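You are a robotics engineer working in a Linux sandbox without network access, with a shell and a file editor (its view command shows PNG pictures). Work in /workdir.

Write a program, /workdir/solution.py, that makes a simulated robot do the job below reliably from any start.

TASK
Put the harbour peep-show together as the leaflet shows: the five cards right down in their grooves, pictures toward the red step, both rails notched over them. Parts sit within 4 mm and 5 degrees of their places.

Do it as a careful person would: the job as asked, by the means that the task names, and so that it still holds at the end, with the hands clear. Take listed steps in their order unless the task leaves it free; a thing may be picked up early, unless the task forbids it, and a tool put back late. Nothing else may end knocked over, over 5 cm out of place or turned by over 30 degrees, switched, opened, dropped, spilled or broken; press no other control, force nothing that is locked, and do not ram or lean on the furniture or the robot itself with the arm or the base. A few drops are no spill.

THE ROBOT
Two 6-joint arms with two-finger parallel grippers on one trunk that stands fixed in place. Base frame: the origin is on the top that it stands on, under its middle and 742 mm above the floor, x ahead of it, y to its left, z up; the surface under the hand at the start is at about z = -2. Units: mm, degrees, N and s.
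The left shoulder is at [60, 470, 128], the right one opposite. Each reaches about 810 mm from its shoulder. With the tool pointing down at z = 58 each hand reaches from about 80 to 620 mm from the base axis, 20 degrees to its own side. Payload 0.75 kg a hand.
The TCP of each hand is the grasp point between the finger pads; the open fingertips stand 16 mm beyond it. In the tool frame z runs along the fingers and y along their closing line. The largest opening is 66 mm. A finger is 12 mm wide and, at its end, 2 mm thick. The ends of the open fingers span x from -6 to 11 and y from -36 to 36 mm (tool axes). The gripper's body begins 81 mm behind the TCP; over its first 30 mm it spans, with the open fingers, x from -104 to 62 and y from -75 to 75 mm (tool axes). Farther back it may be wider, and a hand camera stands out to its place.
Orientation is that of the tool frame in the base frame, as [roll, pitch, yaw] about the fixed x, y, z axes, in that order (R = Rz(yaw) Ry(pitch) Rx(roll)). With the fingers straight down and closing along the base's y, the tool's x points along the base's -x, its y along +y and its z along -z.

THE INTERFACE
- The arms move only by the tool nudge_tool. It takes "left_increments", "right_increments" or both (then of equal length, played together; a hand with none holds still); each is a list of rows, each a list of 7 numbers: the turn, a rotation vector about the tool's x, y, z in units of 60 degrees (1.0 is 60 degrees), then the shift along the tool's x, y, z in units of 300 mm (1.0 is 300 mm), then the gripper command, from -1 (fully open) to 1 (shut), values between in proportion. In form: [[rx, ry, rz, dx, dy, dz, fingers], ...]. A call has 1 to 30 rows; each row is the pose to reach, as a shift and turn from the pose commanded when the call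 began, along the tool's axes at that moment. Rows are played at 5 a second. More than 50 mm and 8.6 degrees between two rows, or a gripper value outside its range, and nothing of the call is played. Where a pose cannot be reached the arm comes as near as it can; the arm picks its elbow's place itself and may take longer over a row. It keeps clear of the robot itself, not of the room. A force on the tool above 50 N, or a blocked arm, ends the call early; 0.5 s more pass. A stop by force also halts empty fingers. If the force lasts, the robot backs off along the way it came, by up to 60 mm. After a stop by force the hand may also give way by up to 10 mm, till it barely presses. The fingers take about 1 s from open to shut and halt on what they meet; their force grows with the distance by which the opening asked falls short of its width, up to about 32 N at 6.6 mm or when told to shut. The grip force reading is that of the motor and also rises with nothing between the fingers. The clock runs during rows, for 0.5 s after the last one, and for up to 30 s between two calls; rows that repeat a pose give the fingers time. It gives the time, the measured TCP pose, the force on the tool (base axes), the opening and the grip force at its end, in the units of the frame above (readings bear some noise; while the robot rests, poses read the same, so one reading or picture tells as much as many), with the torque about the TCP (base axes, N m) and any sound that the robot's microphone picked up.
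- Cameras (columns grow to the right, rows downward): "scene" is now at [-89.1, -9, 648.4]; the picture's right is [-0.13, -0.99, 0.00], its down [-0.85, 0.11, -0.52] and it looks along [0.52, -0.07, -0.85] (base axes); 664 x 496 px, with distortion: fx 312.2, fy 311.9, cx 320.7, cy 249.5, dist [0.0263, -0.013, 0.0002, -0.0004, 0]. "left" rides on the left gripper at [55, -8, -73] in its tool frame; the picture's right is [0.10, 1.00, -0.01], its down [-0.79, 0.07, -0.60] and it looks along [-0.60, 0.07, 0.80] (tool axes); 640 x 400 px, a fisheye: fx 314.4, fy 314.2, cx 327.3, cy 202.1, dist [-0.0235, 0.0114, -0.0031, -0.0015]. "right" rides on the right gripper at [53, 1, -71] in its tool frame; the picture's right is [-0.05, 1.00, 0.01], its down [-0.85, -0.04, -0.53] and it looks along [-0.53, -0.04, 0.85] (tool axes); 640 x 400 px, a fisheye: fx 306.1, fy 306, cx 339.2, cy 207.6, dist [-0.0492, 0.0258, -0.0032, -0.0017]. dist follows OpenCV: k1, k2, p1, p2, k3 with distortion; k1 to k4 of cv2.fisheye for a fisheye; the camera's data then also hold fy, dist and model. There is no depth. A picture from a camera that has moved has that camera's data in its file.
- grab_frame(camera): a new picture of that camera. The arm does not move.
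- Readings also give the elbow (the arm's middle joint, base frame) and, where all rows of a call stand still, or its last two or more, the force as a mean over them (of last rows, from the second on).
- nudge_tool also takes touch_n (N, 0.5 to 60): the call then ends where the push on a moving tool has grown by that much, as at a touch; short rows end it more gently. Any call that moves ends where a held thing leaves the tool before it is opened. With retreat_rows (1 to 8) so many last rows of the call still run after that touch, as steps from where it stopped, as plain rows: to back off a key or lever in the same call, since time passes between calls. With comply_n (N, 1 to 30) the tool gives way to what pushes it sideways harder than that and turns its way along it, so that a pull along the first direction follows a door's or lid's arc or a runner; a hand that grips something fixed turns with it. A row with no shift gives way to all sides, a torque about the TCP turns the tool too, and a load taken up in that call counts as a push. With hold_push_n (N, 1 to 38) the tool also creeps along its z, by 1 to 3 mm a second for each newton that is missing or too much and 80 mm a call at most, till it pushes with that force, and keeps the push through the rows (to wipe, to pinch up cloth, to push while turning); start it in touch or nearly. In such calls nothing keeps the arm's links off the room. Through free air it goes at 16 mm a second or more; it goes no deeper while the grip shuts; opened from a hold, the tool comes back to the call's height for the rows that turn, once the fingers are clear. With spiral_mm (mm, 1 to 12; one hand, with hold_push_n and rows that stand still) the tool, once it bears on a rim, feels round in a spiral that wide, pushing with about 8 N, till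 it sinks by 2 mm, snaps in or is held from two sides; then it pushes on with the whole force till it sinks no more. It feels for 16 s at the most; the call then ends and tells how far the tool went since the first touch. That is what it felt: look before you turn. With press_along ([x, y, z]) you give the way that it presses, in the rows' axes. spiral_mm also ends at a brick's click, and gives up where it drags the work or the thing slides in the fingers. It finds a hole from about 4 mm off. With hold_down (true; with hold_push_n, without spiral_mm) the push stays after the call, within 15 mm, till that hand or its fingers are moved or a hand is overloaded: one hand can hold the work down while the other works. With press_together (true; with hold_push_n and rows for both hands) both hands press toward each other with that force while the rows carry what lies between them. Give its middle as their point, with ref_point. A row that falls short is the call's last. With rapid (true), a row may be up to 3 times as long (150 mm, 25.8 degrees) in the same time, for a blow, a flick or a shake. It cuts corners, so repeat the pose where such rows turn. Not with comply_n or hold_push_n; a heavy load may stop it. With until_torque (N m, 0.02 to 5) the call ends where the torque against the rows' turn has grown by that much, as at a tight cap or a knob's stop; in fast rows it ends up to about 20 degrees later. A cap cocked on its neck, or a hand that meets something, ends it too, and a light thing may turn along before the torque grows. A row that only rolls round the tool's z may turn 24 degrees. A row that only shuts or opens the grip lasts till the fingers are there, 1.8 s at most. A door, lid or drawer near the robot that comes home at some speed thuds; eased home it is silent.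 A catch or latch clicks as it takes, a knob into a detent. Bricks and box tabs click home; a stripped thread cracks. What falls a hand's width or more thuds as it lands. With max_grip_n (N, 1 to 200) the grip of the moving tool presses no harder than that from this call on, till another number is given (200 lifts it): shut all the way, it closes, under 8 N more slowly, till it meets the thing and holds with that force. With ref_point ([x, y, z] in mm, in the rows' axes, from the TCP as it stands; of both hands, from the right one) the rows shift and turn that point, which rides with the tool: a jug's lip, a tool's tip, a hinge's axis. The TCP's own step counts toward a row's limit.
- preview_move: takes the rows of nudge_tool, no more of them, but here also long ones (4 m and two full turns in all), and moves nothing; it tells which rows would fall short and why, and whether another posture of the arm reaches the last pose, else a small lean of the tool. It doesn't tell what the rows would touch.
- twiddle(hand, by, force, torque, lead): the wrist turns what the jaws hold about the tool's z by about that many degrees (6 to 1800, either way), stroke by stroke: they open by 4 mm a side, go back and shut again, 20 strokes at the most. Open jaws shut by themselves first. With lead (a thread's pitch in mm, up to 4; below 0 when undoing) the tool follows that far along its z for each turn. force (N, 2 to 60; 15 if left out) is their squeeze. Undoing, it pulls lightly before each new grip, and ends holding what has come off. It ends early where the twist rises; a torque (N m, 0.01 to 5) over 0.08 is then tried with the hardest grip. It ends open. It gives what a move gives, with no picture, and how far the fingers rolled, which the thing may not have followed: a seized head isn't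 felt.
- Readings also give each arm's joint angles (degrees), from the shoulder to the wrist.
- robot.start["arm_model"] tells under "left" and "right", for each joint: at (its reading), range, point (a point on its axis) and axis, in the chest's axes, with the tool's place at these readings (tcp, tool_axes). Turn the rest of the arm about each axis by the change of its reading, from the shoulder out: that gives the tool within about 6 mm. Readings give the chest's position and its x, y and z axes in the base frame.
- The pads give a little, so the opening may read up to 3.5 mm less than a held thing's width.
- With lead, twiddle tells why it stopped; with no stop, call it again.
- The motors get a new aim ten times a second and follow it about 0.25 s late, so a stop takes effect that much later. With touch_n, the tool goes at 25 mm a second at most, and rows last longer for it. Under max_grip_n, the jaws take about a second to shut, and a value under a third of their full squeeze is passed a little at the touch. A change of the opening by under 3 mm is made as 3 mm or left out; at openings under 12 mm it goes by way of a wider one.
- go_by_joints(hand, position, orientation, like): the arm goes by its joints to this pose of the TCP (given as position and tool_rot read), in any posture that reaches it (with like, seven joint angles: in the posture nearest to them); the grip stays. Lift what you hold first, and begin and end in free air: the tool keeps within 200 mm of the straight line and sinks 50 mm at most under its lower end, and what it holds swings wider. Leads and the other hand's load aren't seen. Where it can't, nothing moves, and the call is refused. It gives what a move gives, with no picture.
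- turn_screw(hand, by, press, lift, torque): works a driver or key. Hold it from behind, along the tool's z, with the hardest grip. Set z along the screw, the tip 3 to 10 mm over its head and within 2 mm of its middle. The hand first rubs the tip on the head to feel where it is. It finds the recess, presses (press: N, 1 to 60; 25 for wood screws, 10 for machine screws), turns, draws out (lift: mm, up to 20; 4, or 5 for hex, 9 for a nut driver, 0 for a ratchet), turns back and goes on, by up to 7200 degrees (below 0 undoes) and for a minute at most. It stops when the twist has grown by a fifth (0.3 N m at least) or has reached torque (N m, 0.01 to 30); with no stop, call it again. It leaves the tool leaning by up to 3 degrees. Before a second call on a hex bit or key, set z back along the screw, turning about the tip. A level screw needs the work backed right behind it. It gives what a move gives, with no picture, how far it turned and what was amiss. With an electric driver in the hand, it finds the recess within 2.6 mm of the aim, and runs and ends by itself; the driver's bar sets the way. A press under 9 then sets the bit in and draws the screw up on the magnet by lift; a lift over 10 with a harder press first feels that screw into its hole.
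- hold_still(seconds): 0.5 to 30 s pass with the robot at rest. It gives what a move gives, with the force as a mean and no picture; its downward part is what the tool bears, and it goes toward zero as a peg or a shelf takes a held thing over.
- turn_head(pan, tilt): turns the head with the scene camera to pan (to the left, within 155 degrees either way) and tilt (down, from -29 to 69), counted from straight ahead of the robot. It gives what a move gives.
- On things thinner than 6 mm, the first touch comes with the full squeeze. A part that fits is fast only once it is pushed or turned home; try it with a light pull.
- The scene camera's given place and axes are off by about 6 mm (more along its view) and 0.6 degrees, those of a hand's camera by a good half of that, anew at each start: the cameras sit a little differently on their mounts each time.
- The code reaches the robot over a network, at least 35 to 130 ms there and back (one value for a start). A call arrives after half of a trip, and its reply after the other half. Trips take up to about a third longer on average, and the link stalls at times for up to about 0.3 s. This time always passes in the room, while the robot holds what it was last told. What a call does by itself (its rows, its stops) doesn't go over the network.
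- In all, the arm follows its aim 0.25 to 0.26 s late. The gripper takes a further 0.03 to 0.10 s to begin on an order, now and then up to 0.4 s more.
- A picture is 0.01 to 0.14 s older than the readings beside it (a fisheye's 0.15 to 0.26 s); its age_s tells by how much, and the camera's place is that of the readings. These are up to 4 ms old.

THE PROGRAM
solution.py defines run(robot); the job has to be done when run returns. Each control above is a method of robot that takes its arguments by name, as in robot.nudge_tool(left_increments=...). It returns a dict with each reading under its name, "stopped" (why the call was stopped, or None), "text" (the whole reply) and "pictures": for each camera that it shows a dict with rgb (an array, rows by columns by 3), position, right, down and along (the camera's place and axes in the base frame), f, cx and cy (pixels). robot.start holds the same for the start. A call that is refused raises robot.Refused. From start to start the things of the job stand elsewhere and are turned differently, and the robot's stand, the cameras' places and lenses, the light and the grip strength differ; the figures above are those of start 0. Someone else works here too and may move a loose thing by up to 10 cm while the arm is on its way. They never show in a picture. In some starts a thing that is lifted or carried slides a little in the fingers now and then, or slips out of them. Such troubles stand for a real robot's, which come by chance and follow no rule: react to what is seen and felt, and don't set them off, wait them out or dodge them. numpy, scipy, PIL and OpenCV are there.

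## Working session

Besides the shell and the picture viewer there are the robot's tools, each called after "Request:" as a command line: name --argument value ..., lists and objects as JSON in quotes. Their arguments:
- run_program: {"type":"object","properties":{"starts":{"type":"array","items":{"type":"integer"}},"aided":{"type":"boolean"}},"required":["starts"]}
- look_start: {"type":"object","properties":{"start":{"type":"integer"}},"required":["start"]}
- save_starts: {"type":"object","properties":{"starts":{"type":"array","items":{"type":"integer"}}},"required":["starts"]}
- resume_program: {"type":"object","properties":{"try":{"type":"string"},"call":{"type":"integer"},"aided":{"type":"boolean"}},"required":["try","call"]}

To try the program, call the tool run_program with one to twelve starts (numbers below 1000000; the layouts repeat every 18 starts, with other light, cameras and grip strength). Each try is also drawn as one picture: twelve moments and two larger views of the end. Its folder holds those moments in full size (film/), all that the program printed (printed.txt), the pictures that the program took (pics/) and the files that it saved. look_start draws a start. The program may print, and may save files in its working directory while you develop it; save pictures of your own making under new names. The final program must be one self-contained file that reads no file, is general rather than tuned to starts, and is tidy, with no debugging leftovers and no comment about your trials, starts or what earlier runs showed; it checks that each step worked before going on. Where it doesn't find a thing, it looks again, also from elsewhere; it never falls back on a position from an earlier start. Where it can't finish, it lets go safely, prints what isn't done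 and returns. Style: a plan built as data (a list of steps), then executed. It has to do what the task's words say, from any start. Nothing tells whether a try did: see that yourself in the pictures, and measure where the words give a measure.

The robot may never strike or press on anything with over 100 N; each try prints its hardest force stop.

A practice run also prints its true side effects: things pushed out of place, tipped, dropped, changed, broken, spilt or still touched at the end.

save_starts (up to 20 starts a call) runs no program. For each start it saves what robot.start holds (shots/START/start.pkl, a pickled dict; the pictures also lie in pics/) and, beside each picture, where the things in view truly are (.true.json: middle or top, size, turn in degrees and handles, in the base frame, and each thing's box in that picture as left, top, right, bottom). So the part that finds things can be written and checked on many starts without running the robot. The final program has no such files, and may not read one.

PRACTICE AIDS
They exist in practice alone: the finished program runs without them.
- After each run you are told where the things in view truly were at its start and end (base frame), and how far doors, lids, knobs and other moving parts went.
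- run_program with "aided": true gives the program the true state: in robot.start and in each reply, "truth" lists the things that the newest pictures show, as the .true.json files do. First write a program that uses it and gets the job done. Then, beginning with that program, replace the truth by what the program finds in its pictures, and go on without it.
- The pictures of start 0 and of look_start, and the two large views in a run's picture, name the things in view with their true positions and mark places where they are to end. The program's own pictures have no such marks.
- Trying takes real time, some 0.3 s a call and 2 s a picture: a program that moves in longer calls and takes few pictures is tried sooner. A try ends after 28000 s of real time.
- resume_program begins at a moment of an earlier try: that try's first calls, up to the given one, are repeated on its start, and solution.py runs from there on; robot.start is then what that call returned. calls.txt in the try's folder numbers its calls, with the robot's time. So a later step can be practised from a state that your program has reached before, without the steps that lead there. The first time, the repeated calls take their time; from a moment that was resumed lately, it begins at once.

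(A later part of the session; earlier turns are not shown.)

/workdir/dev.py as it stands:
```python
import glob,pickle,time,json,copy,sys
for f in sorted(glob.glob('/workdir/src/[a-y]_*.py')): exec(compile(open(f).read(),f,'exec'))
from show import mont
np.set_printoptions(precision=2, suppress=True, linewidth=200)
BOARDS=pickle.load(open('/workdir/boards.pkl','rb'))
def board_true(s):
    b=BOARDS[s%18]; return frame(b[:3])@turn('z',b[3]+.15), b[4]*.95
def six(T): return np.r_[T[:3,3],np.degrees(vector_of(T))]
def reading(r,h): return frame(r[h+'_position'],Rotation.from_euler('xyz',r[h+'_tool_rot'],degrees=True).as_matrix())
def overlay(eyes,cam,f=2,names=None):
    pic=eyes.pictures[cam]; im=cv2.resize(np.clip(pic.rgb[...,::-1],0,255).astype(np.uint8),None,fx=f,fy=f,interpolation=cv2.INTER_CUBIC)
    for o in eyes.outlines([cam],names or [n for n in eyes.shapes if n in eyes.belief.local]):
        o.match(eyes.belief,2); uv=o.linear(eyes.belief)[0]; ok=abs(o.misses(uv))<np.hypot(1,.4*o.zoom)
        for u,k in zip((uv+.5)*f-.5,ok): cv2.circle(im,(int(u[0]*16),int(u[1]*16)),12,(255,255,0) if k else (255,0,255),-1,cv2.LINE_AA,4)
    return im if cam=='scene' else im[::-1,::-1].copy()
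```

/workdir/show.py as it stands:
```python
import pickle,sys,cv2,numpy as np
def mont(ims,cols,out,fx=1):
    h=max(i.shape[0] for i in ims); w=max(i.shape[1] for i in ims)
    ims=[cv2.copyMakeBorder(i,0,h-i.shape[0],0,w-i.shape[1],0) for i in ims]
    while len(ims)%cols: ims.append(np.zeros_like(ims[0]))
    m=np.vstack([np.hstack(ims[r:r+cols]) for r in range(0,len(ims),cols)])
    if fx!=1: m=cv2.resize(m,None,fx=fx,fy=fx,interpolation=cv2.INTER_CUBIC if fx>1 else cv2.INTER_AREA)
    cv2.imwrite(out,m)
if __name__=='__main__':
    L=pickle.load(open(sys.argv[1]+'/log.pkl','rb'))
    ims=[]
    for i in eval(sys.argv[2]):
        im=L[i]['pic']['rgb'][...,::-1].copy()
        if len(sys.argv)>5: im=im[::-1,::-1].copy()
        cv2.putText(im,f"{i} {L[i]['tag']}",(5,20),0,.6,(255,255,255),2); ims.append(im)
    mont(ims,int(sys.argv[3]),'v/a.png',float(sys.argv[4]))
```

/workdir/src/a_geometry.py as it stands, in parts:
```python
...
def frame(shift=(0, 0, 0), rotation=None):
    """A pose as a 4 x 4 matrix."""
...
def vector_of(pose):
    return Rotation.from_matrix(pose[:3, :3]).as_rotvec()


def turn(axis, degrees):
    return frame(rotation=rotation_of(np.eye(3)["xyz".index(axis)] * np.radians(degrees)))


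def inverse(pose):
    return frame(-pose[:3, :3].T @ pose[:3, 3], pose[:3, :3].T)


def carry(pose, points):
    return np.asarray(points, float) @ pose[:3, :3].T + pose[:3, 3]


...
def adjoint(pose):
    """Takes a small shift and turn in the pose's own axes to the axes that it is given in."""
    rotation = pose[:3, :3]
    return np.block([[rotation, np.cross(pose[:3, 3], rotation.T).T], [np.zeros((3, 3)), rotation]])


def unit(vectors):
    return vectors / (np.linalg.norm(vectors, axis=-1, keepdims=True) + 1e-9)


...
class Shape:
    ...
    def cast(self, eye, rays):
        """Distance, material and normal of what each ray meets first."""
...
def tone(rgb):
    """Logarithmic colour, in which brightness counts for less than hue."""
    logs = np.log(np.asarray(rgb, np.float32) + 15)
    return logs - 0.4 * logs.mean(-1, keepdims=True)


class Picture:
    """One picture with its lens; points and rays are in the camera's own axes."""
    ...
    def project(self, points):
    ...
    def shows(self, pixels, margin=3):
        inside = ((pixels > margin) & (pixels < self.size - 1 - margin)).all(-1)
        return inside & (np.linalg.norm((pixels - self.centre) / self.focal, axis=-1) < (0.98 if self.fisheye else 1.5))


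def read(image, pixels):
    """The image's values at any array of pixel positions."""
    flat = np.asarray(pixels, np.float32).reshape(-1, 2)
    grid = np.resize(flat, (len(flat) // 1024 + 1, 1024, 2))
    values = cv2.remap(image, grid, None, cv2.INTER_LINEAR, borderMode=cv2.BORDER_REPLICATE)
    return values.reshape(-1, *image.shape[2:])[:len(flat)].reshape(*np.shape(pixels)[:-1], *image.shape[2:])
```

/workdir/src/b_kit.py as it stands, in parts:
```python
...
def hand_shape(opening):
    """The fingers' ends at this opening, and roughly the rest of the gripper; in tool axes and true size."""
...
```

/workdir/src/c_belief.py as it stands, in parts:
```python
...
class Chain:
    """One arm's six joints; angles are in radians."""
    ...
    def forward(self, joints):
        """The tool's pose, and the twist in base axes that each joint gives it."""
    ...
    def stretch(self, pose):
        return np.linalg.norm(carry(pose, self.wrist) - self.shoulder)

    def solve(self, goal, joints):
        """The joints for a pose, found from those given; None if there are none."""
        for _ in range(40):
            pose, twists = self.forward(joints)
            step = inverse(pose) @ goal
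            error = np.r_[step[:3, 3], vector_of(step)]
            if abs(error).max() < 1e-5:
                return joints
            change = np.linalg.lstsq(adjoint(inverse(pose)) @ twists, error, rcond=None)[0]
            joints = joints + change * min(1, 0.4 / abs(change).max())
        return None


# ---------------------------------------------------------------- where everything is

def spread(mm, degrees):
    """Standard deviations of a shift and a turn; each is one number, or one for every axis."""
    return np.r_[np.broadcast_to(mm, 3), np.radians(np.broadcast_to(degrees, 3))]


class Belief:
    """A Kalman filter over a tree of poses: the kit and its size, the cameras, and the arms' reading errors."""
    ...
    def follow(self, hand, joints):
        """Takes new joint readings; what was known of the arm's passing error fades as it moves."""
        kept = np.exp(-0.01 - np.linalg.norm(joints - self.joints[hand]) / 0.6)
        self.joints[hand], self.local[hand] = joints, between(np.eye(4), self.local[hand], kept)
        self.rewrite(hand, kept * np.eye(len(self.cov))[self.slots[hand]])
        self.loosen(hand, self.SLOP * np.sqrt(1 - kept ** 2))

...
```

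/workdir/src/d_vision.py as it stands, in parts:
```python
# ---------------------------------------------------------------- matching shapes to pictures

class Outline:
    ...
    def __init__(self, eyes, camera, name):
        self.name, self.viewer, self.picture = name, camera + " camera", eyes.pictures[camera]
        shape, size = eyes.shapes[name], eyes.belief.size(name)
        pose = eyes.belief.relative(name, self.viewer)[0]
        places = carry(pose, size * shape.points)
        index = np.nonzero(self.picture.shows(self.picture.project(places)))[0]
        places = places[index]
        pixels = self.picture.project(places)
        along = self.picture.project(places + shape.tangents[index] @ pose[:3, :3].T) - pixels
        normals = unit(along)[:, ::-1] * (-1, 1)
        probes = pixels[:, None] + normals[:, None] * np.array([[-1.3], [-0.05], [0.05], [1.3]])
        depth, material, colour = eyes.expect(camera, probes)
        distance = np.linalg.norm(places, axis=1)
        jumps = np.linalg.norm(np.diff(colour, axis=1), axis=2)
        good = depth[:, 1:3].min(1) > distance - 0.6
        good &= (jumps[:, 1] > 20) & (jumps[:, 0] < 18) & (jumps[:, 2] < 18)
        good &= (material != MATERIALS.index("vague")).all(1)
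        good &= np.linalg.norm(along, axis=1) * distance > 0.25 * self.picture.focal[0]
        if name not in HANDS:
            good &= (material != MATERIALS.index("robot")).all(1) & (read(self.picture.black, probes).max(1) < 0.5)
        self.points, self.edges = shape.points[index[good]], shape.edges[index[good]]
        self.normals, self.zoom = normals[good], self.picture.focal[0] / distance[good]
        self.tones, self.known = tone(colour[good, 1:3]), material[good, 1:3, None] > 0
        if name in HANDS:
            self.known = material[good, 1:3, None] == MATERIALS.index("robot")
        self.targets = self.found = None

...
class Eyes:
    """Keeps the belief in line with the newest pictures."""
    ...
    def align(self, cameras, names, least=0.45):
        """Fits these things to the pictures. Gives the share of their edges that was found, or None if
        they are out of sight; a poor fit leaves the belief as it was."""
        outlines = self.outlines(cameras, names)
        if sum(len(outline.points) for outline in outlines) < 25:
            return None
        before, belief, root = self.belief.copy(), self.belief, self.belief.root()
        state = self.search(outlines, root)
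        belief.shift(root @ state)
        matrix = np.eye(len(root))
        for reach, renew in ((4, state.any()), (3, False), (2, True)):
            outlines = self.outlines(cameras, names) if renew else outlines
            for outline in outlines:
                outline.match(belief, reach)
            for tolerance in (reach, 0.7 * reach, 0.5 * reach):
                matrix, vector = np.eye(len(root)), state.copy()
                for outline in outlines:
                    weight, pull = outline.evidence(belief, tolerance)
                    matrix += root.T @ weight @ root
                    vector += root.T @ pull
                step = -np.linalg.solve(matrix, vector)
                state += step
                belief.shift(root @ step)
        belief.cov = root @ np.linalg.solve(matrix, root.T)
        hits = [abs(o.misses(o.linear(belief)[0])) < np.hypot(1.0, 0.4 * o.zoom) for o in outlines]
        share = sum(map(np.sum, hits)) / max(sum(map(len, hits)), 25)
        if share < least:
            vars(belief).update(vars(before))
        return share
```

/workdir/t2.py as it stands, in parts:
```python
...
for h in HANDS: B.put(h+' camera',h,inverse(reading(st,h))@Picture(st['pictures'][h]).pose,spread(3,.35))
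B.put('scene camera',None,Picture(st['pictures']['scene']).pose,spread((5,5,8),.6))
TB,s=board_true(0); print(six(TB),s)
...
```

View /workdir/v/a.png

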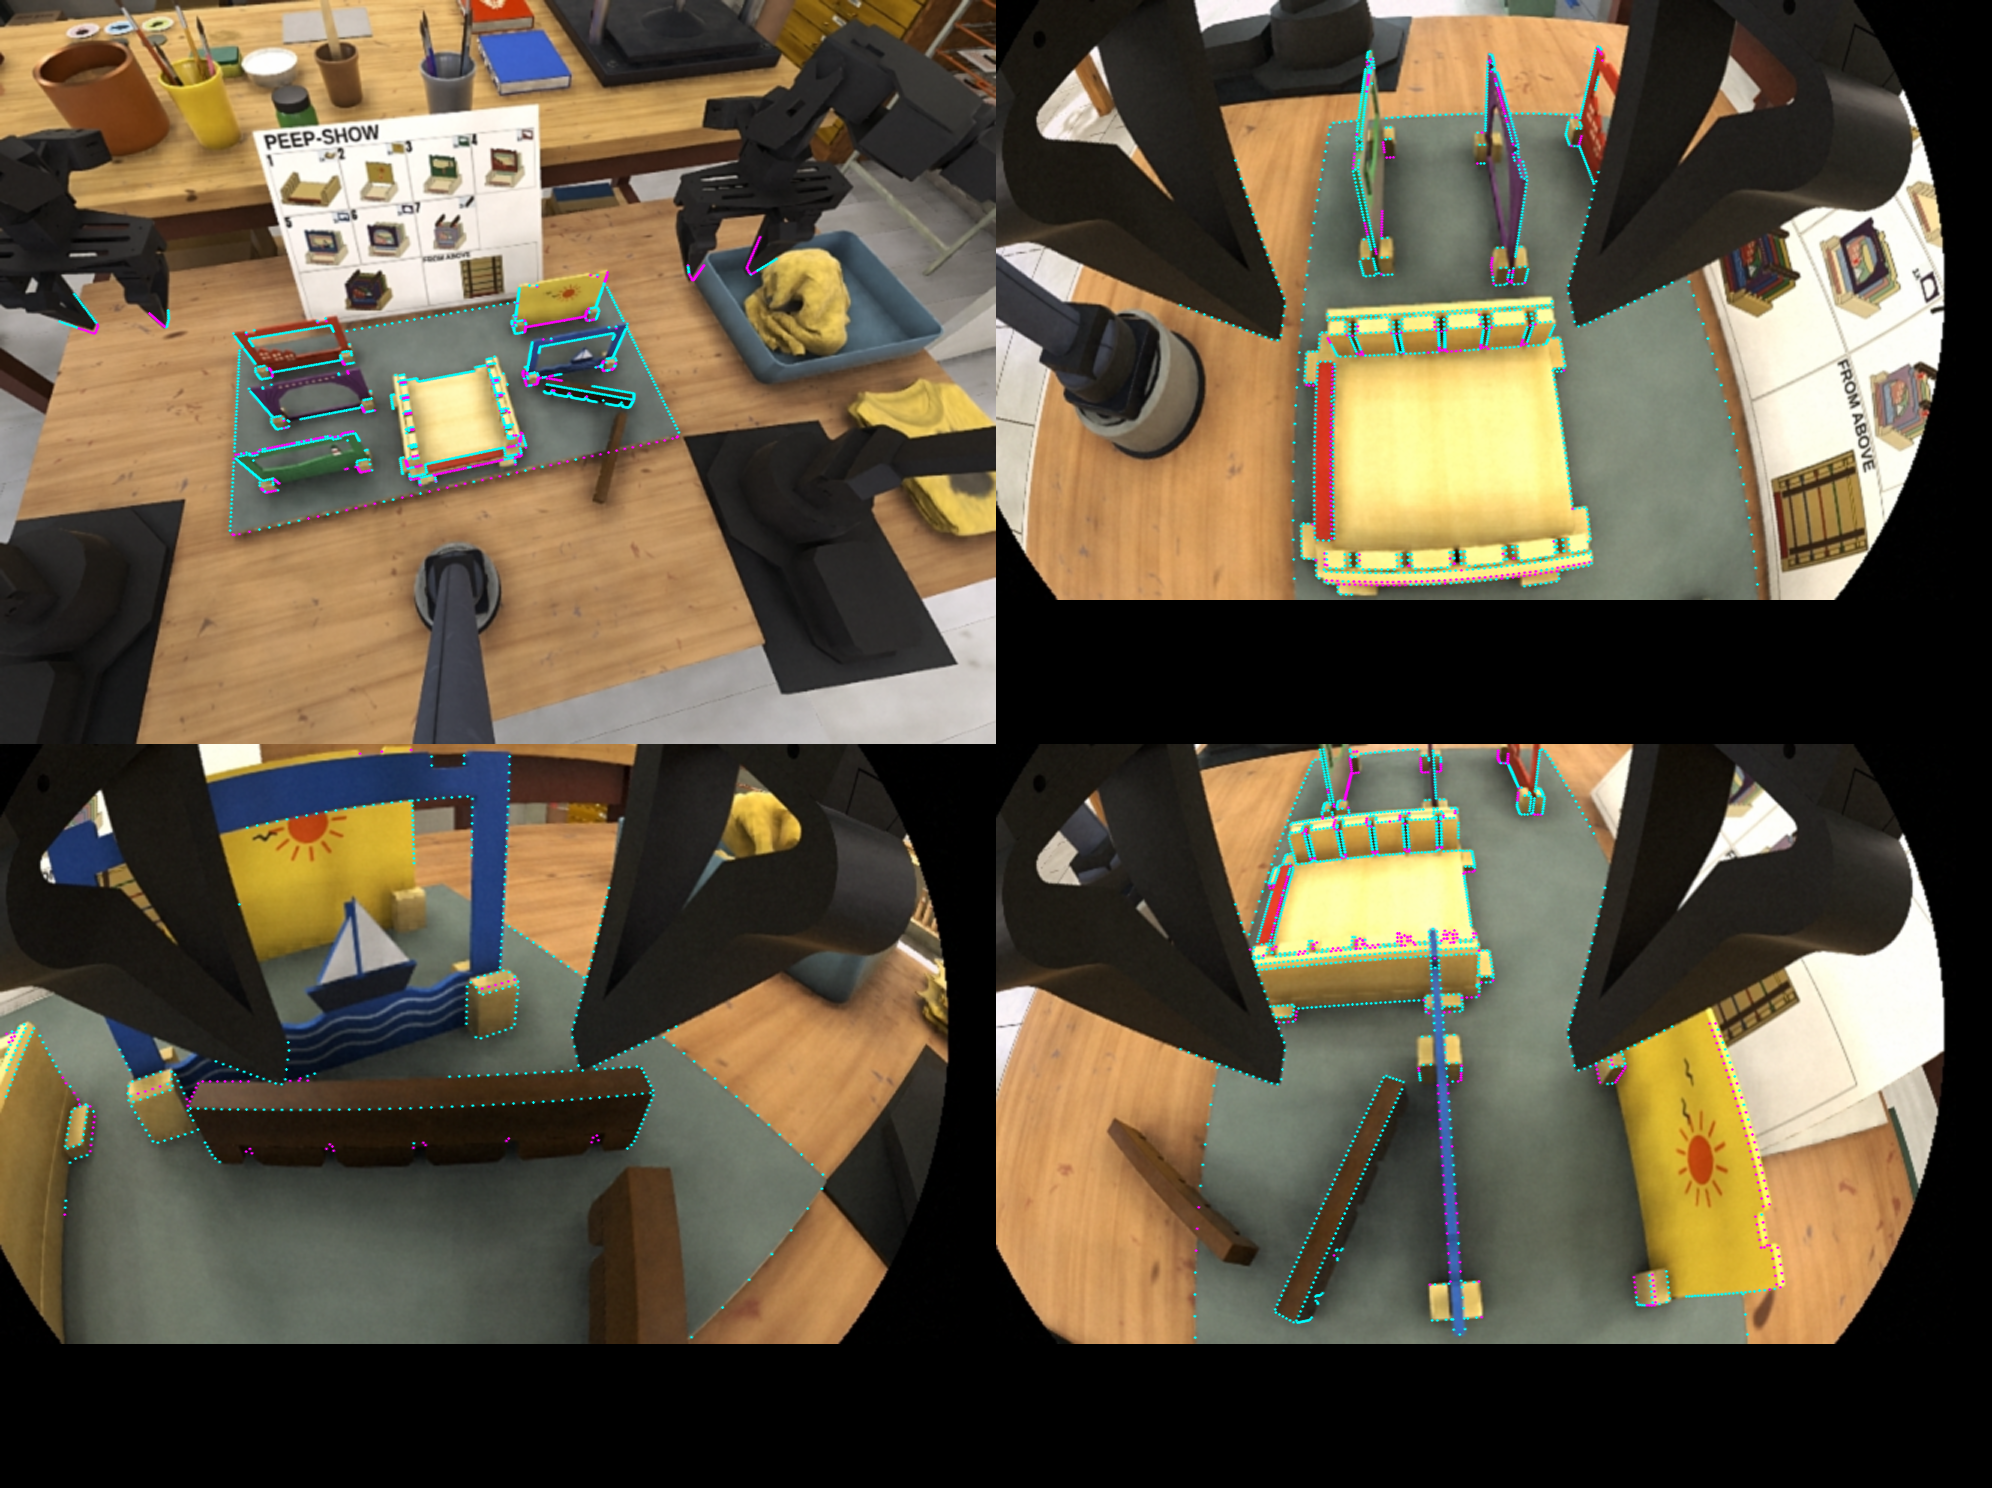

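```bash
cd /workdir && python3 - <<'E'
s=open('src/d_vision.py').read()
s=s.replace("(read(self.picture.black, probes).max(1) < 0.5)","(read(self.picture.black, probes).min(1) < 0.5)")
s=s.replace("""        for reach, renew in ((4, state.any()), (3, False), (2, True)):""","""        for reach, renew in ((5, True), (4, False)) * int(state.any()) + ((3, False), (3, False), (2, True)):""")
s+='''
    def spot(self, camera, name, rest, height, avoid=()):
        """Seeks a thing by its colours all over the work top, at any heading. `rest` is how it lies, with
        its middle at the origin, and `height` the height of that. Gives a score from 0 to 1 and the pose."""
        picture, shape, size, cell = self.pictures[camera], self.shapes[name], self.belief.size(name), 2.5
        ground = np.stack(np.meshgrid(np.arange(-60, 660, cell), np.arange(-520, 520, cell), height, indexing="ij"), -1)[:, :, 0]
        pixels = picture.project(carry(inverse(self.belief.pose(camera + " camera")), ground))
        tones, free = read(picture.sharp, pixels), picture.shows(pixels)
        eye = self.belief.pose(camera + " camera")[:3, 3]
        for other in avoid:
            pose = self.belief.pose(other)
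            depth = self.shapes[other].cast(carry(inverse(pose), eye) / size, unit(ground - eye).reshape(-1, 3) @ pose[:3, :3])[0]
            free &= cv2.erode(np.isinf(depth).reshape(free.shape).astype(np.uint8), np.ones((3, 3))) > 0
        span = np.arange(-50, 51) * cell / size
        rays = unit(np.stack(np.meshgrid(span, span, -1e4, indexing="ij"), -1)).reshape(-1, 3)
        plan = shape.cast(carry(inverse(rest), (0, 0, 1e4)), rays @ rest[:3, :3])[1].reshape(len(span), -1)
        layers = []
        for material in np.nonzero(np.bincount(plan.ravel())[2:] > 100)[0] + 2:
            inside = (plan == material).astype(np.float32)
            around = cv2.dilate(inside, np.ones((11, 11))) - cv2.dilate(inside, np.ones((5, 5)))
            alike = free * np.exp(-((tones - tone(0.9 * PALETTE[material])) ** 2).sum(2) / 0.35 ** 2)
            layers.append((alike.astype(np.float32), inside / inside.sum() - around / around.sum()))
        best = (-1, None)
        for heading in range(0, 360, 4):
            spin = cv2.getRotationMatrix2D((50, 50), heading, 1)
            scores = sum(cv2.filter2D(alike, -1, cv2.warpAffine(stencil, spin, stencil.shape), borderType=cv2.BORDER_CONSTANT)
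                         for alike, stencil in layers) / len(layers)
            if scores.max() > best[0]:
                best = scores.max(), frame(ground.reshape(-1, 3)[scores.argmax()]) @ turn("z", heading)
        return best[0], best[1] @ frame(size * rest[:3, 3], rest[:3, :3])
'''
open('src/d_vision.py','w').write(s)
E
cat > t3.py <<'E'
from dev import *
ims=[]
for k in range(20):
    st=pickle.load(open(f'shots/{k}/start.pkl','rb')); t=time.time()
    ch={h:Chain(st,h) for h in HANDS}; B=Belief(ch); E=Eyes(B)
    for h in HANDS: B.put(h+' camera',h,inverse(reading(st,h))@Picture(st['pictures'][h]).pose,spread(3,.35)); B.follow(h,ch[h].solve(reading(st,h),ch[h].rest)); E.shapes[h]=hand_shape(66)
    B.put('scene camera',None,Picture(st['pictures']['scene']).pose,spread((5,5,8),.6))
    E.pictures={c:Picture(p) for c,p in st['pictures'].items()}
    TB,s=board_true(k)
    sc,T=E.spot('scene','stage',frame((0,0,-18)),25)
    B.put('board',None,T,spread((9,7,6),(.15,.15,2.5))); B.put('stage','board',np.eye(4),spread((.6,.6,.1),(.05,.05,.4)))
    q=E.align(['scene'],['board','stage'],.3)
    f=[E.align([h],[h]) for h in HANDS]
    out=f'{k} {sc:.2f} {six(inverse(TB)@T)[[0,1,5]].round(0)} q{q:.2f} {six(inverse(TB)@B.pose("board"))[[0,1,2,5]].round(1)} s{B.scale/s:.3f} f{np.round(f,2)}'
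    tr=[np.array(x['centre']) for x in json.load(open(f'shots/{k}/pics/000_scene.true.json'))['things'] if 'rail' in x['name']]
    for i,n in enumerate(RAILS):
        sc,T=E.spot('scene',n,frame((0,0,-16)),B.pose('board')[2,3]+15,('stage',)+RAILS[:i]); B.put(n,None,T,spread(3,3))
        out+=f' rail {sc:.2f} {min(np.linalg.norm(c[:2]-T[:2,3]) for c in tr):.0f}'
    print(out,round(time.time()-t,1))
    if k in (0,5,6,11): ims.append(overlay(E,'scene',2.5)[350:950,350:1300])
mont(ims,2,'v/a.png')
E
export OMP_NUM_THREADS=1 OPENBLAS_NUM_THREADS=1; python3 t3.py
```

```text
0 0.37 [-7. 11. -1.] q0.60 [-5.8  9.1 -3.4  0.2] s0.993 f[0.99 1.  ] rail 0.68 12 rail 0.52 8 2.1
1 0.44 [ 5.  1. -1.] q0.62 [ 4.1  4.3 -0.7 -0.4] s1.012 f[1.   0.93] rail 0.63 7 rail 0.53 5 2.0
2 0.36 [-4. -1.  1.] q0.62 [-0.2  0.7 -2.3 -0.2] s0.991 f[1.   0.99] rail 0.65 3 rail 0.51 6 2.1Traceback (most recent call last):
  File "/workdir/t3.py", line 6, in <module>
    for h in HANDS: B.put(h+' camera',h,inverse(reading(st,h))@Picture(st['pictures'][h]).pose,spread(3,.35)); B.follow(h,ch[h].solve(reading(st,h),ch[h].rest)); E.shapes[h]=hand_shape(66)
                                                                                                               ~~~~~~~~^^^^^^^^^^^^^^^^^^^^^^^^^^^^^^^^^^^^^^^^^
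  File "/workdir/src/c_belief.py", line 129, in follow
    kept = np.exp(-0.01 - np.linalg.norm(joints - self.joints[hand]) / 0.6)
                                         ~~~~~~~^~~~~~~~~~~~~~~~~~~
TypeError: unsupported operand type(s) for -: 'NoneType' and 'float'
```

View /workdir/v/a.png

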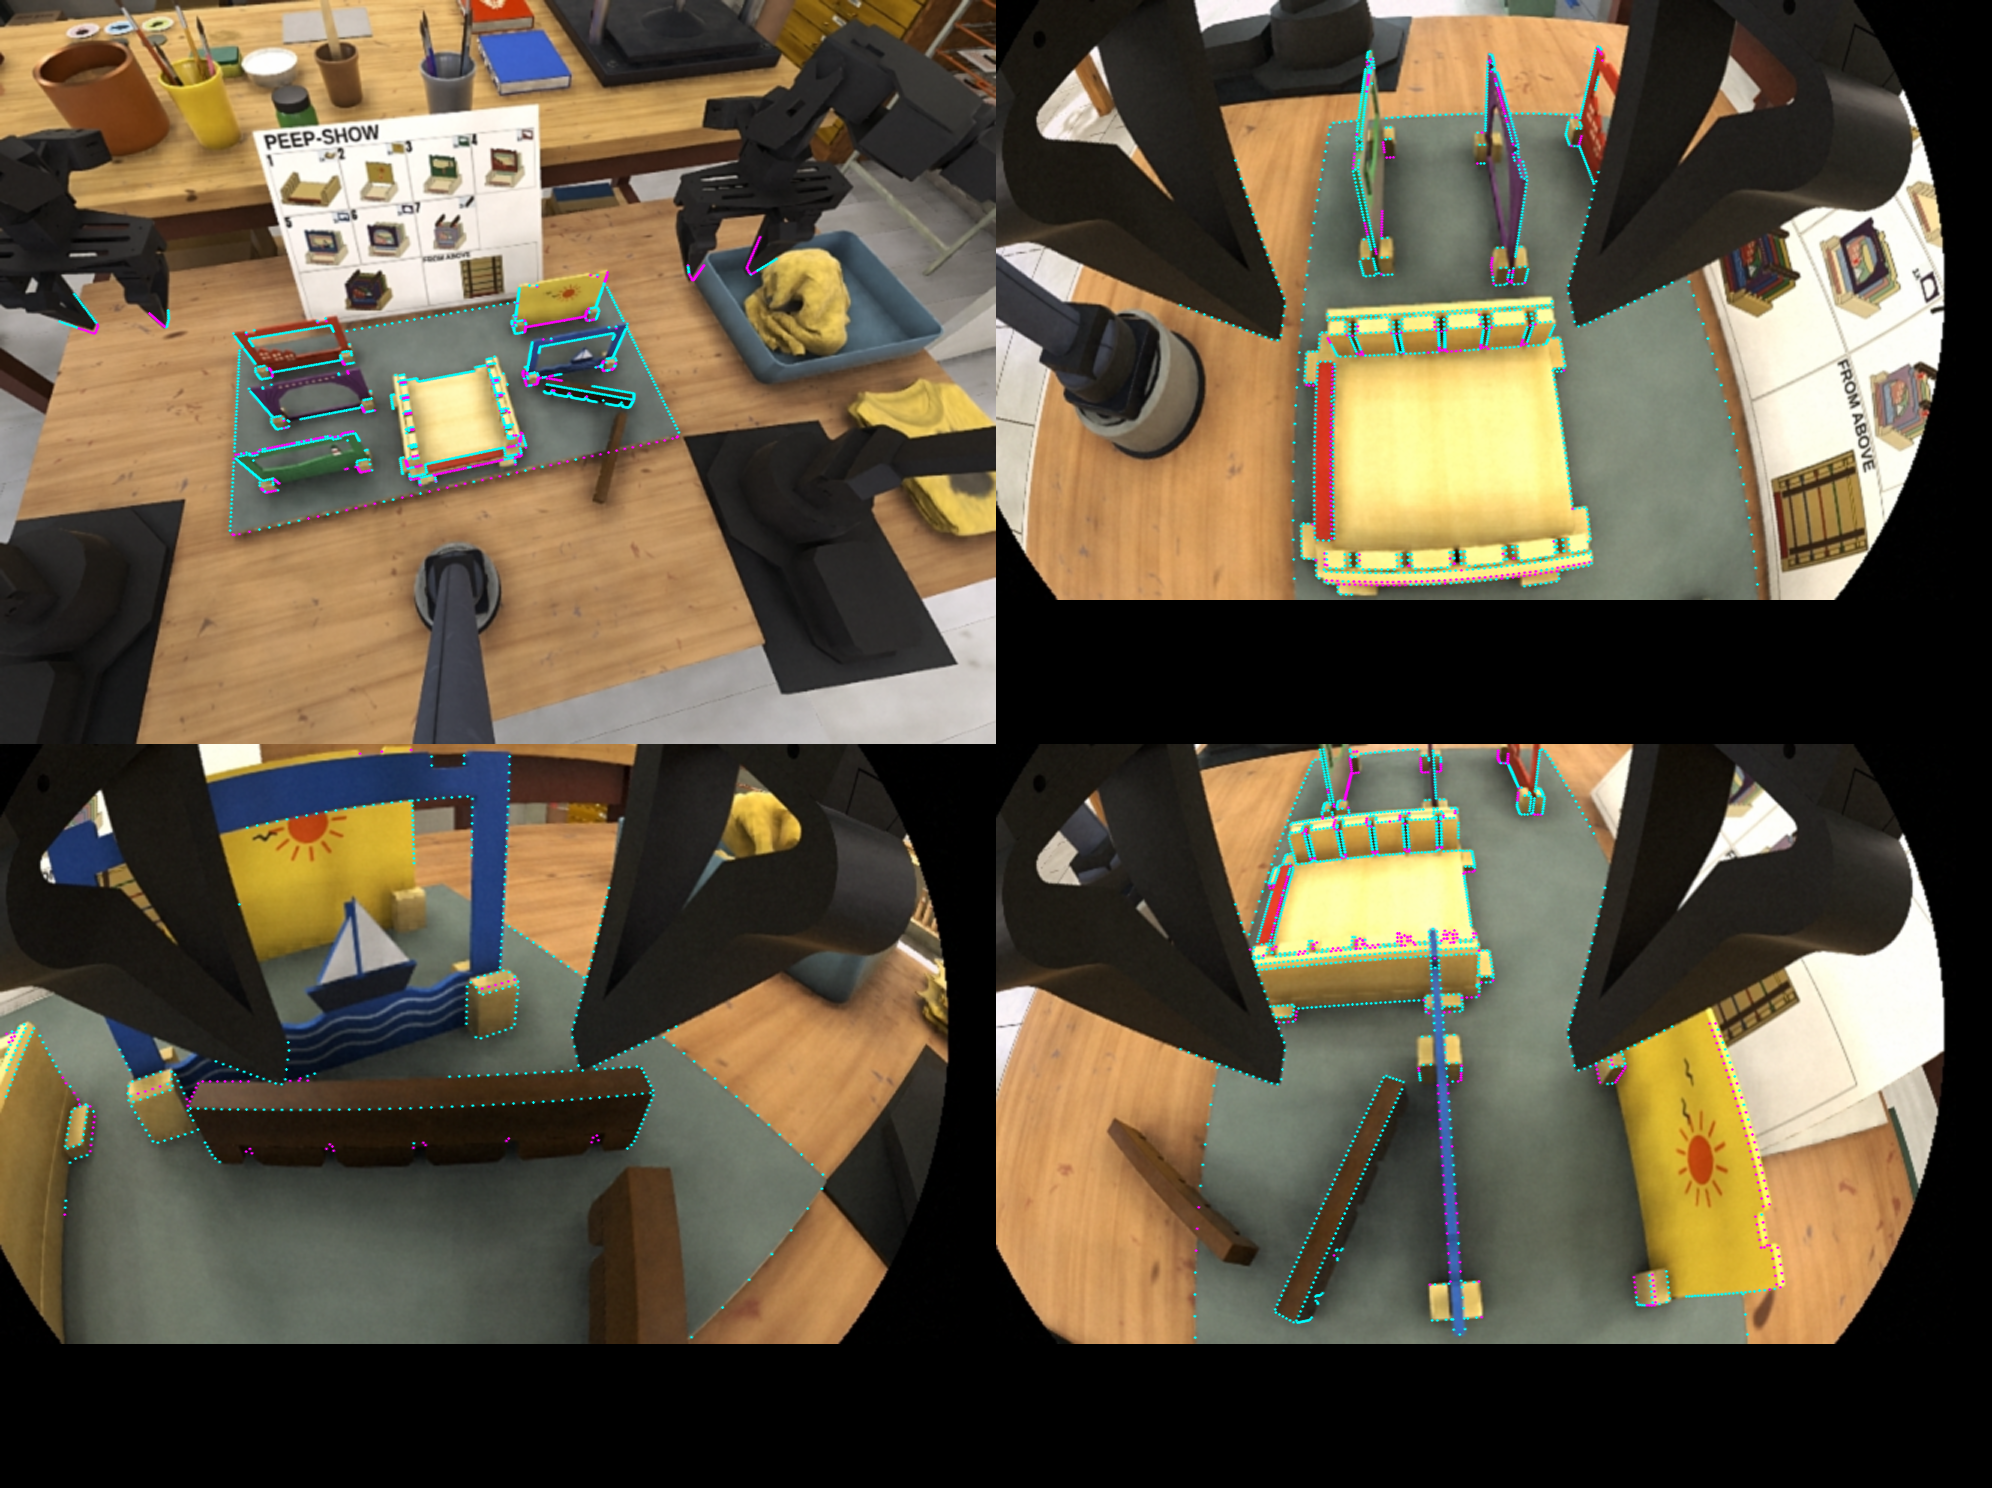

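```bash
cd /workdir && export OMP_NUM_THREADS=1 OPENBLAS_NUM_THREADS=1; python3 -c "
from dev import *
for k in range(20):
    st=pickle.load(open(f'shots/{k}/start.pkl','rb'))
    print(k,st['left_joint angles'],st['left_position'],st['right_position'],st['chest position'],[six(inverse(Chain(st,h).tool)@reading(st,h)).round(1)[:3] for h in HANDS],st['head pan, tilt'])
"
```

```text
0 [51.6, 16.0, 0.0, 68.4, 0.1, 96.5, 51.5] [330.4, 128.5, 229.7] [327.0, -135.8, 230.4] [0.1, -0.1, 128.1] [array([ 0. ,  0.1, -0.1]), array([ 0.2, -0.1,  0.1])] [-7.2, 58.4]
1 [54.1, 29.5, 0.0, 47.4, 0.0, 103.8, 54.0] [347.2, 73.9, 227.7] [318.9, -154.9, 282.5] [0.0, -0.2, 127.9] [array([-0.1,  0.2,  0. ]), array([ 0.2, -0.1, -0.1])] [4.5, 60.9]
2 [53.0, 24.9, 0.0, 50.0, -0.1, 106.0, 52.9] [341.1, 97.0, 253.9] [422.6, -318.8, 231.0] [-0.1, -0.1, 128.0] [array([-0.1,  0.1,  0. ]), array([-0.1,  0.1, -0. ])] [-3.7, 64.5]
3 [55.8, 47.3, 0.0, 14.4, 0.0, 119.2, 55.8] [353.1, 38.3, 230.5] [448.6, -401.2, 231.2] [-0.0, 0.0, 127.9] [array([-0. , -0.1, -0.2]), array([ 0.2, -0.1, -0.1])] [-14.6, 52.8]
4 [52.1, 18.5, 0.0, 65.3, 0.0, 97.1, 52.0] [334.5, 117.4, 226.6] [293.8, -198.9, 292.9] [0.0, -0.0, 128.1] [array([ 0.2, -0.1,  0.2]), array([0.1, 0. , 0. ])] [-7.9, 64.8]
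5 [51.6, 15.7, 0.0, 70.0, 0.1, 94.9, 51.5] [330.2, 128.0, 223.1] [319.8, -152.5, 223.5] [-0.0, -0.1, 128.0] [array([0. , 0. , 0.1]), array([0.2, 0. , 0. ])] [8.0, 55.8]
6 [61.2, 26.0, 0.0, 43.2, 0.1, 111.4, 61.1] [283.0, 64.0, 277.7] [319.2, -154.1, 227.5] [0.1, 0.0, 127.8] [array([ 0.2,  0.1, -0.1]), array([ 0. , -0. , -0.2])] [-6.2, 56.7]
7 [60.3, 18.3, 0.0, 56.4, 0.1, 106.0, 60.1] [276.6, 89.8, 274.0] [366.1, -203.3, 229.8] [-0.1, 0.2, 128.1] [array([-0.3,  0.1,  0.2]), array([-0. , -0.2,  0.4])] [-1.1, 52.7]
8 [55.3, 37.3, 0.0, 34.4, 0.0, 109.2, 55.2] [351.1, 50.2, 224.7] [300.1, -189.5, 279.7] [-0.2, 0.1, 128.0] [array([-0.3, -0.1, -0. ]), array([-0.1, -0.2,  0.1])] [-9.7, 64.5]
9 [50.7, 10.4, 0.0, 77.5, 0.0, 92.8, 50.5] [320.1, 152.5, 223.8] [315.8, -160.5, 223.4] [0.1, -0.2, 127.8] [array([-0.1,  0.1, -0.4]), array([ 0.1, -0. , -0.2])] [-7.4, 59.4]
10 [55.3, 38.5, 0.0, 31.3, 0.0, 111.2, 55.2] [351.2, 49.5, 229.9] [278.3, -220.2, 311.8] [0.0, 0.0, 128.0] [array([-0.1,  0. ,  0.1]), array([-0. , -0.1, -0.1])] [-16.2, 56.8]
11 [53.4, 25.4, 0.0, 54.2, 0.1, 101.3, 53.3] [343.0, 89.1, 227.6] [315.7, -160.6, 229.7] [0.1, -0.2, 128.0] [array([ 0.1, -0.1,  0.1]), array([0.2, 0.1, 0.2])] [-11.5, 51.4]
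12 [52.1, 18.6, 0.0, 64.8, 0.0, 97.4, 52.1] [334.8, 117.0, 227.9] [337.2, -246.9, 229.3] [-0.0, -0.1, 128.0] [array([-0. ,  0.2, -0.1]), array([ 0.1,  0.2, -0. ])] [-0.5, 68.8]
13 [52.6, 21.0, 0.0, 60.3, 0.0, 99.5, 52.5] [337.5, 107.1, 232.3] [318.5, -155.2, 232.8] [-0.1, -0.1, 127.8] [array([ 0.1,  0.1, -0.5]), array([-0.4,  0.5, -0.1])] [-3.8, 59.5]
14 [56.1, 46.7, 0.0, 15.8, 0.1, 117.7, 56.0] [352.6, 34.4, 229.2] [431.3, -328.6, 228.1] [-0.1, -0.1, 128.1] [array([-0.1, -0.1, -0. ]), array([-0.3,  0. ,  0.1])] [2.6, 66.9]
15 [51.9, 17.5, 0.0, 66.8, 0.0, 96.7, 51.9] [332.7, 122.0, 226.7] [309.9, -171.4, 264.3] [0.0, -0.2, 127.9] [array([ 0.1,  0.2, -0.1]), array([ 0. ,  0.2, -0.1])] [-17.4, 57.9]
16 [50.3, 8.3, 0.0, 79.7, 0.0, 92.7, 50.2] [315.2, 162.4, 226.5] [330.7, -127.3, 249.6] [-0.0, -0.2, 127.8] [array([0. , 0.2, 0. ]), array([ 0. ,  0.2, -0.1])] [-4.0, 59.2]
17 [53.2, 24.4, 0.0, 55.7, 0.0, 100.7, 53.1] [342.3, 93.2, 227.8] [300.6, -187.9, 274.4] [-0.0, -0.1, 128.0] [array([-0. ,  0.2,  0.1]), array([ 0. , -0. , -0.1])] [3.9, 50.2]
18 [51.0, 13.1, 0.0, 67.5, 0.0, 100.3, 50.9] [323.9, 144.7, 256.0] [270.3, -104.8, 286.4] [-0.1, -0.1, 128.3] [array([-0.3,  0.1,  0.3]), array([-0. , -0. ,  0.3])] [2.3, 63.4]
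19 [53.1, 26.6, 0.0, 45.8, 0.0, 108.4, 53.0] [342.8, 93.1, 260.8] [318.1, -155.2, 228.2] [0.1, 0.1, 128.2] [array([-0.1, -0.3, -0. ]), array([ 0.1, -0.1,  0.2])] [-2.3, 61.3]
```

```bash
cd /workdir && export OMP_NUM_THREADS=1 OPENBLAS_NUM_THREADS=1; python3 -c "
from dev import *
st=pickle.load(open(f'shots/3/start.pkl','rb'))
for h in HANDS:
    c=Chain(st,h); print(h,c.solve(reading(st,h),c.rest),c.stretch(reading(st,h)),np.linalg.norm(np.diff(c.points,axis=0),axis=1)); print(c.points,c.axes,c.wrist)
    p,t=c.forward(c.rest); print(np.linalg.svd(adjoint(inverse(p))@t)[1])
"
```

```text
left None 605.9375763424254 [ 48.   305.89 199.99  99.93 104.71]
[[ 59.91 470.01  79.9 ]
 [ 59.91 470.01 127.9 ]
 [206.35 254.24 287.8 ]
 [305.28 108.56 382.6 ]
 [354.69  35.77 430.  ]
 [353.79  37.07 325.3 ]] [[ 0.    0.   -1.  ]
 [ 0.83  0.56  0.  ]
 [ 0.83  0.56  0.  ]
 [-0.49  0.73 -0.47]
 [ 0.83  0.56  0.  ]
 [ 0.01 -0.01  1.  ]] [  -0.02    0.02 -199.72]
[587.91 550.16 220.13   1.03   0.81   0.04]
right [ 0.18  0.13  1.4  -0.    1.63  0.17] 499.8733160192765 [ 48.   305.86 199.98 100.02 104.81]
[[  60.09 -469.99   79.9 ]
 [  60.09 -469.99  127.9 ]
 [ 156.39 -452.87  417.7 ]
 [ 353.08 -417.83  426.5 ]
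 [ 451.48 -400.41  430.9 ]
 [ 449.98 -400.71  326.1 ]] [[ 0.    0.    1.  ]
 [-0.18  0.98  0.  ]
 [-0.18  0.98  0.  ]
 [ 0.98  0.18  0.04]
 [-0.18  0.98 -0.  ]
 [-0.01 -0.   -1.  ]] [  -0.08   -0.   -199.82]
[495.23 442.28 290.08   1.18   0.76   0.6 ]
```

```bash
cd /workdir && python3 - <<'E'
s=open('src/c_belief.py').read()
a=s.index('    def solve('); b=s.index('# ---------------------------------------------------------------- where')
s=s[:a]+'''    def solve(self, goal, joints):
        """The joints that come nearest to a pose, found from those given."""
        lever = np.array([1, 1, 1, 200, 200, 200])
        for _ in range(30):
            pose, twists = self.forward(joints)
            step = inverse(pose) @ goal
            error, slopes = lever * np.r_[step[:3, 3], vector_of(step)], lever[:, None] * (adjoint(inverse(pose)) @ twists)
            if abs(error).max() < 1e-3:
                break
            joints = joints + np.linalg.solve(slopes.T @ slopes + (100 + error @ error) * np.eye(6), slopes.T @ error)
        return joints


'''+s[b:]
open('src/c_belief.py','w').write(s)
E
export OMP_NUM_THREADS=1 OPENBLAS_NUM_THREADS=1; python3 t3.py
```

```text
0 0.37 [-7. 11. -1.] q0.60 [-5.8  9.1 -3.4  0.2] s0.993 f[0.99 1.  ] rail 0.68 12 rail 0.52 8 2.0
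1 0.44 [ 5.  1. -1.] q0.62 [ 4.1  4.3 -0.7 -0.4] s1.012 f[1.   0.93] rail 0.63 7 rail 0.53 5 2.0
2 0.36 [-4. -1.  1.] q0.62 [-0.2  0.7 -2.3 -0.2] s0.991 f[1.   0.99] rail 0.65 3 rail 0.51 6 2.0
3 0.28 [307. 283.   5.] q0.09 [306.6 283.3  -4.5   4.7] s0.983 f[0.99 1.  ] rail 0.60 17 rail 0.60 2 2.0
4 0.51 [-11.   1.   2.] q0.66 [-5.6  0.6 -0.6 -0.1] s1.002 f[1. 1.] rail 0.54 4 rail 0.53 9 2.0
5 0.36 [-9. -1. -1.] q0.61 [-7.9 -0.2  4.5  0. ] s0.980 f[1. 1.] rail 0.61 8 rail 0.57 791 2.0
6 0.55 [7. 3. 2.] q0.61 [ 4.9  4.1 -2.  -0.1] s0.995 f[0.96 0.99] rail 0.64 12 rail 0.45 273 2.0
7 0.33 [-4. -2. -2.] q0.61 [-1.6 -0.6 -4.  -0.3] s1.000 f[0.99 1.  ] rail 0.61 5 rail 0.58 5 2.0
8 0.57 [-6.  2.  2.] q0.66 [-6.5  1.7 -2.   0. ] s0.985 f[1. 1.] rail 0.56 2 rail 0.54 2 1.9
9 0.30 [ -1. -10.  -1.] q0.60 [-0.2 -6.3  4.5 -1. ] s1.003 f[1. 1.] rail 0.71 10 rail 0.56 9 2.0
10 0.33 [17. -5.  2.] q0.61 [13.8 -3.8 -6.8  0.3] s0.994 f[0.95 1.  ] rail 0.63 16 rail 0.57 11 2.0
11 0.37 [12.  4. -1.] q0.63 [ 6.1  5.4 -5.7 -0.1] s0.998 f[0.91 1.  ] rail 0.61 8 rail 0.57 8 1.9
12 0.58 [-7. -1. -1.] q0.61 [-4.5 -0.2 -2.5 -0.1] s0.995 f[1. 1.] rail 0.56 3 rail 0.52 3 1.9
13 0.48 [-5. 11. -1.] q0.62 [-1.   6.4 -3.  -0.2] s0.982 f[1.   0.99] rail 0.70 8 rail 0.38 273 2.0
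14 0.32 [ 11. -10.   2.] q0.61 [10.6 -5.2 -0.9 -0. ] s1.001 f[1. 1.] rail 0.54 19 rail 0.36 701 2.0
15 0.55 [-6. -1.  1.] q0.64 [-5.   2.  -2.6  0.5] s0.988 f[1. 1.] rail 0.64 1 rail 0.33 17 2.0
16 0.34 [-3.  4.  1.] q0.62 [-2.9  3.4  1.7 -0. ] s1.002 f[0.93 0.97] rail 0.58 4 rail 0.58 1 2.0
17 0.44 [-5. -9.  2.] q0.58 [-1.4 -2.4  0.1  0.7] s0.991 f[1. 1.] rail 0.63 3 rail 0.51 8 2.0
18 0.39 [16. -6. -1.] q0.61 [11.6 -5.3 -3.9 -0.7] s1.011 f[0.97 1.  ] rail 0.63 11 rail 0.56 19 2.0
19 0.50 [ 3. -4. -1.] q0.63 [ 1.7 -1.8 -1.1 -0.6] s1.002 f[1. 1.] rail 0.69 7 rail 0.48 695 2.0
```

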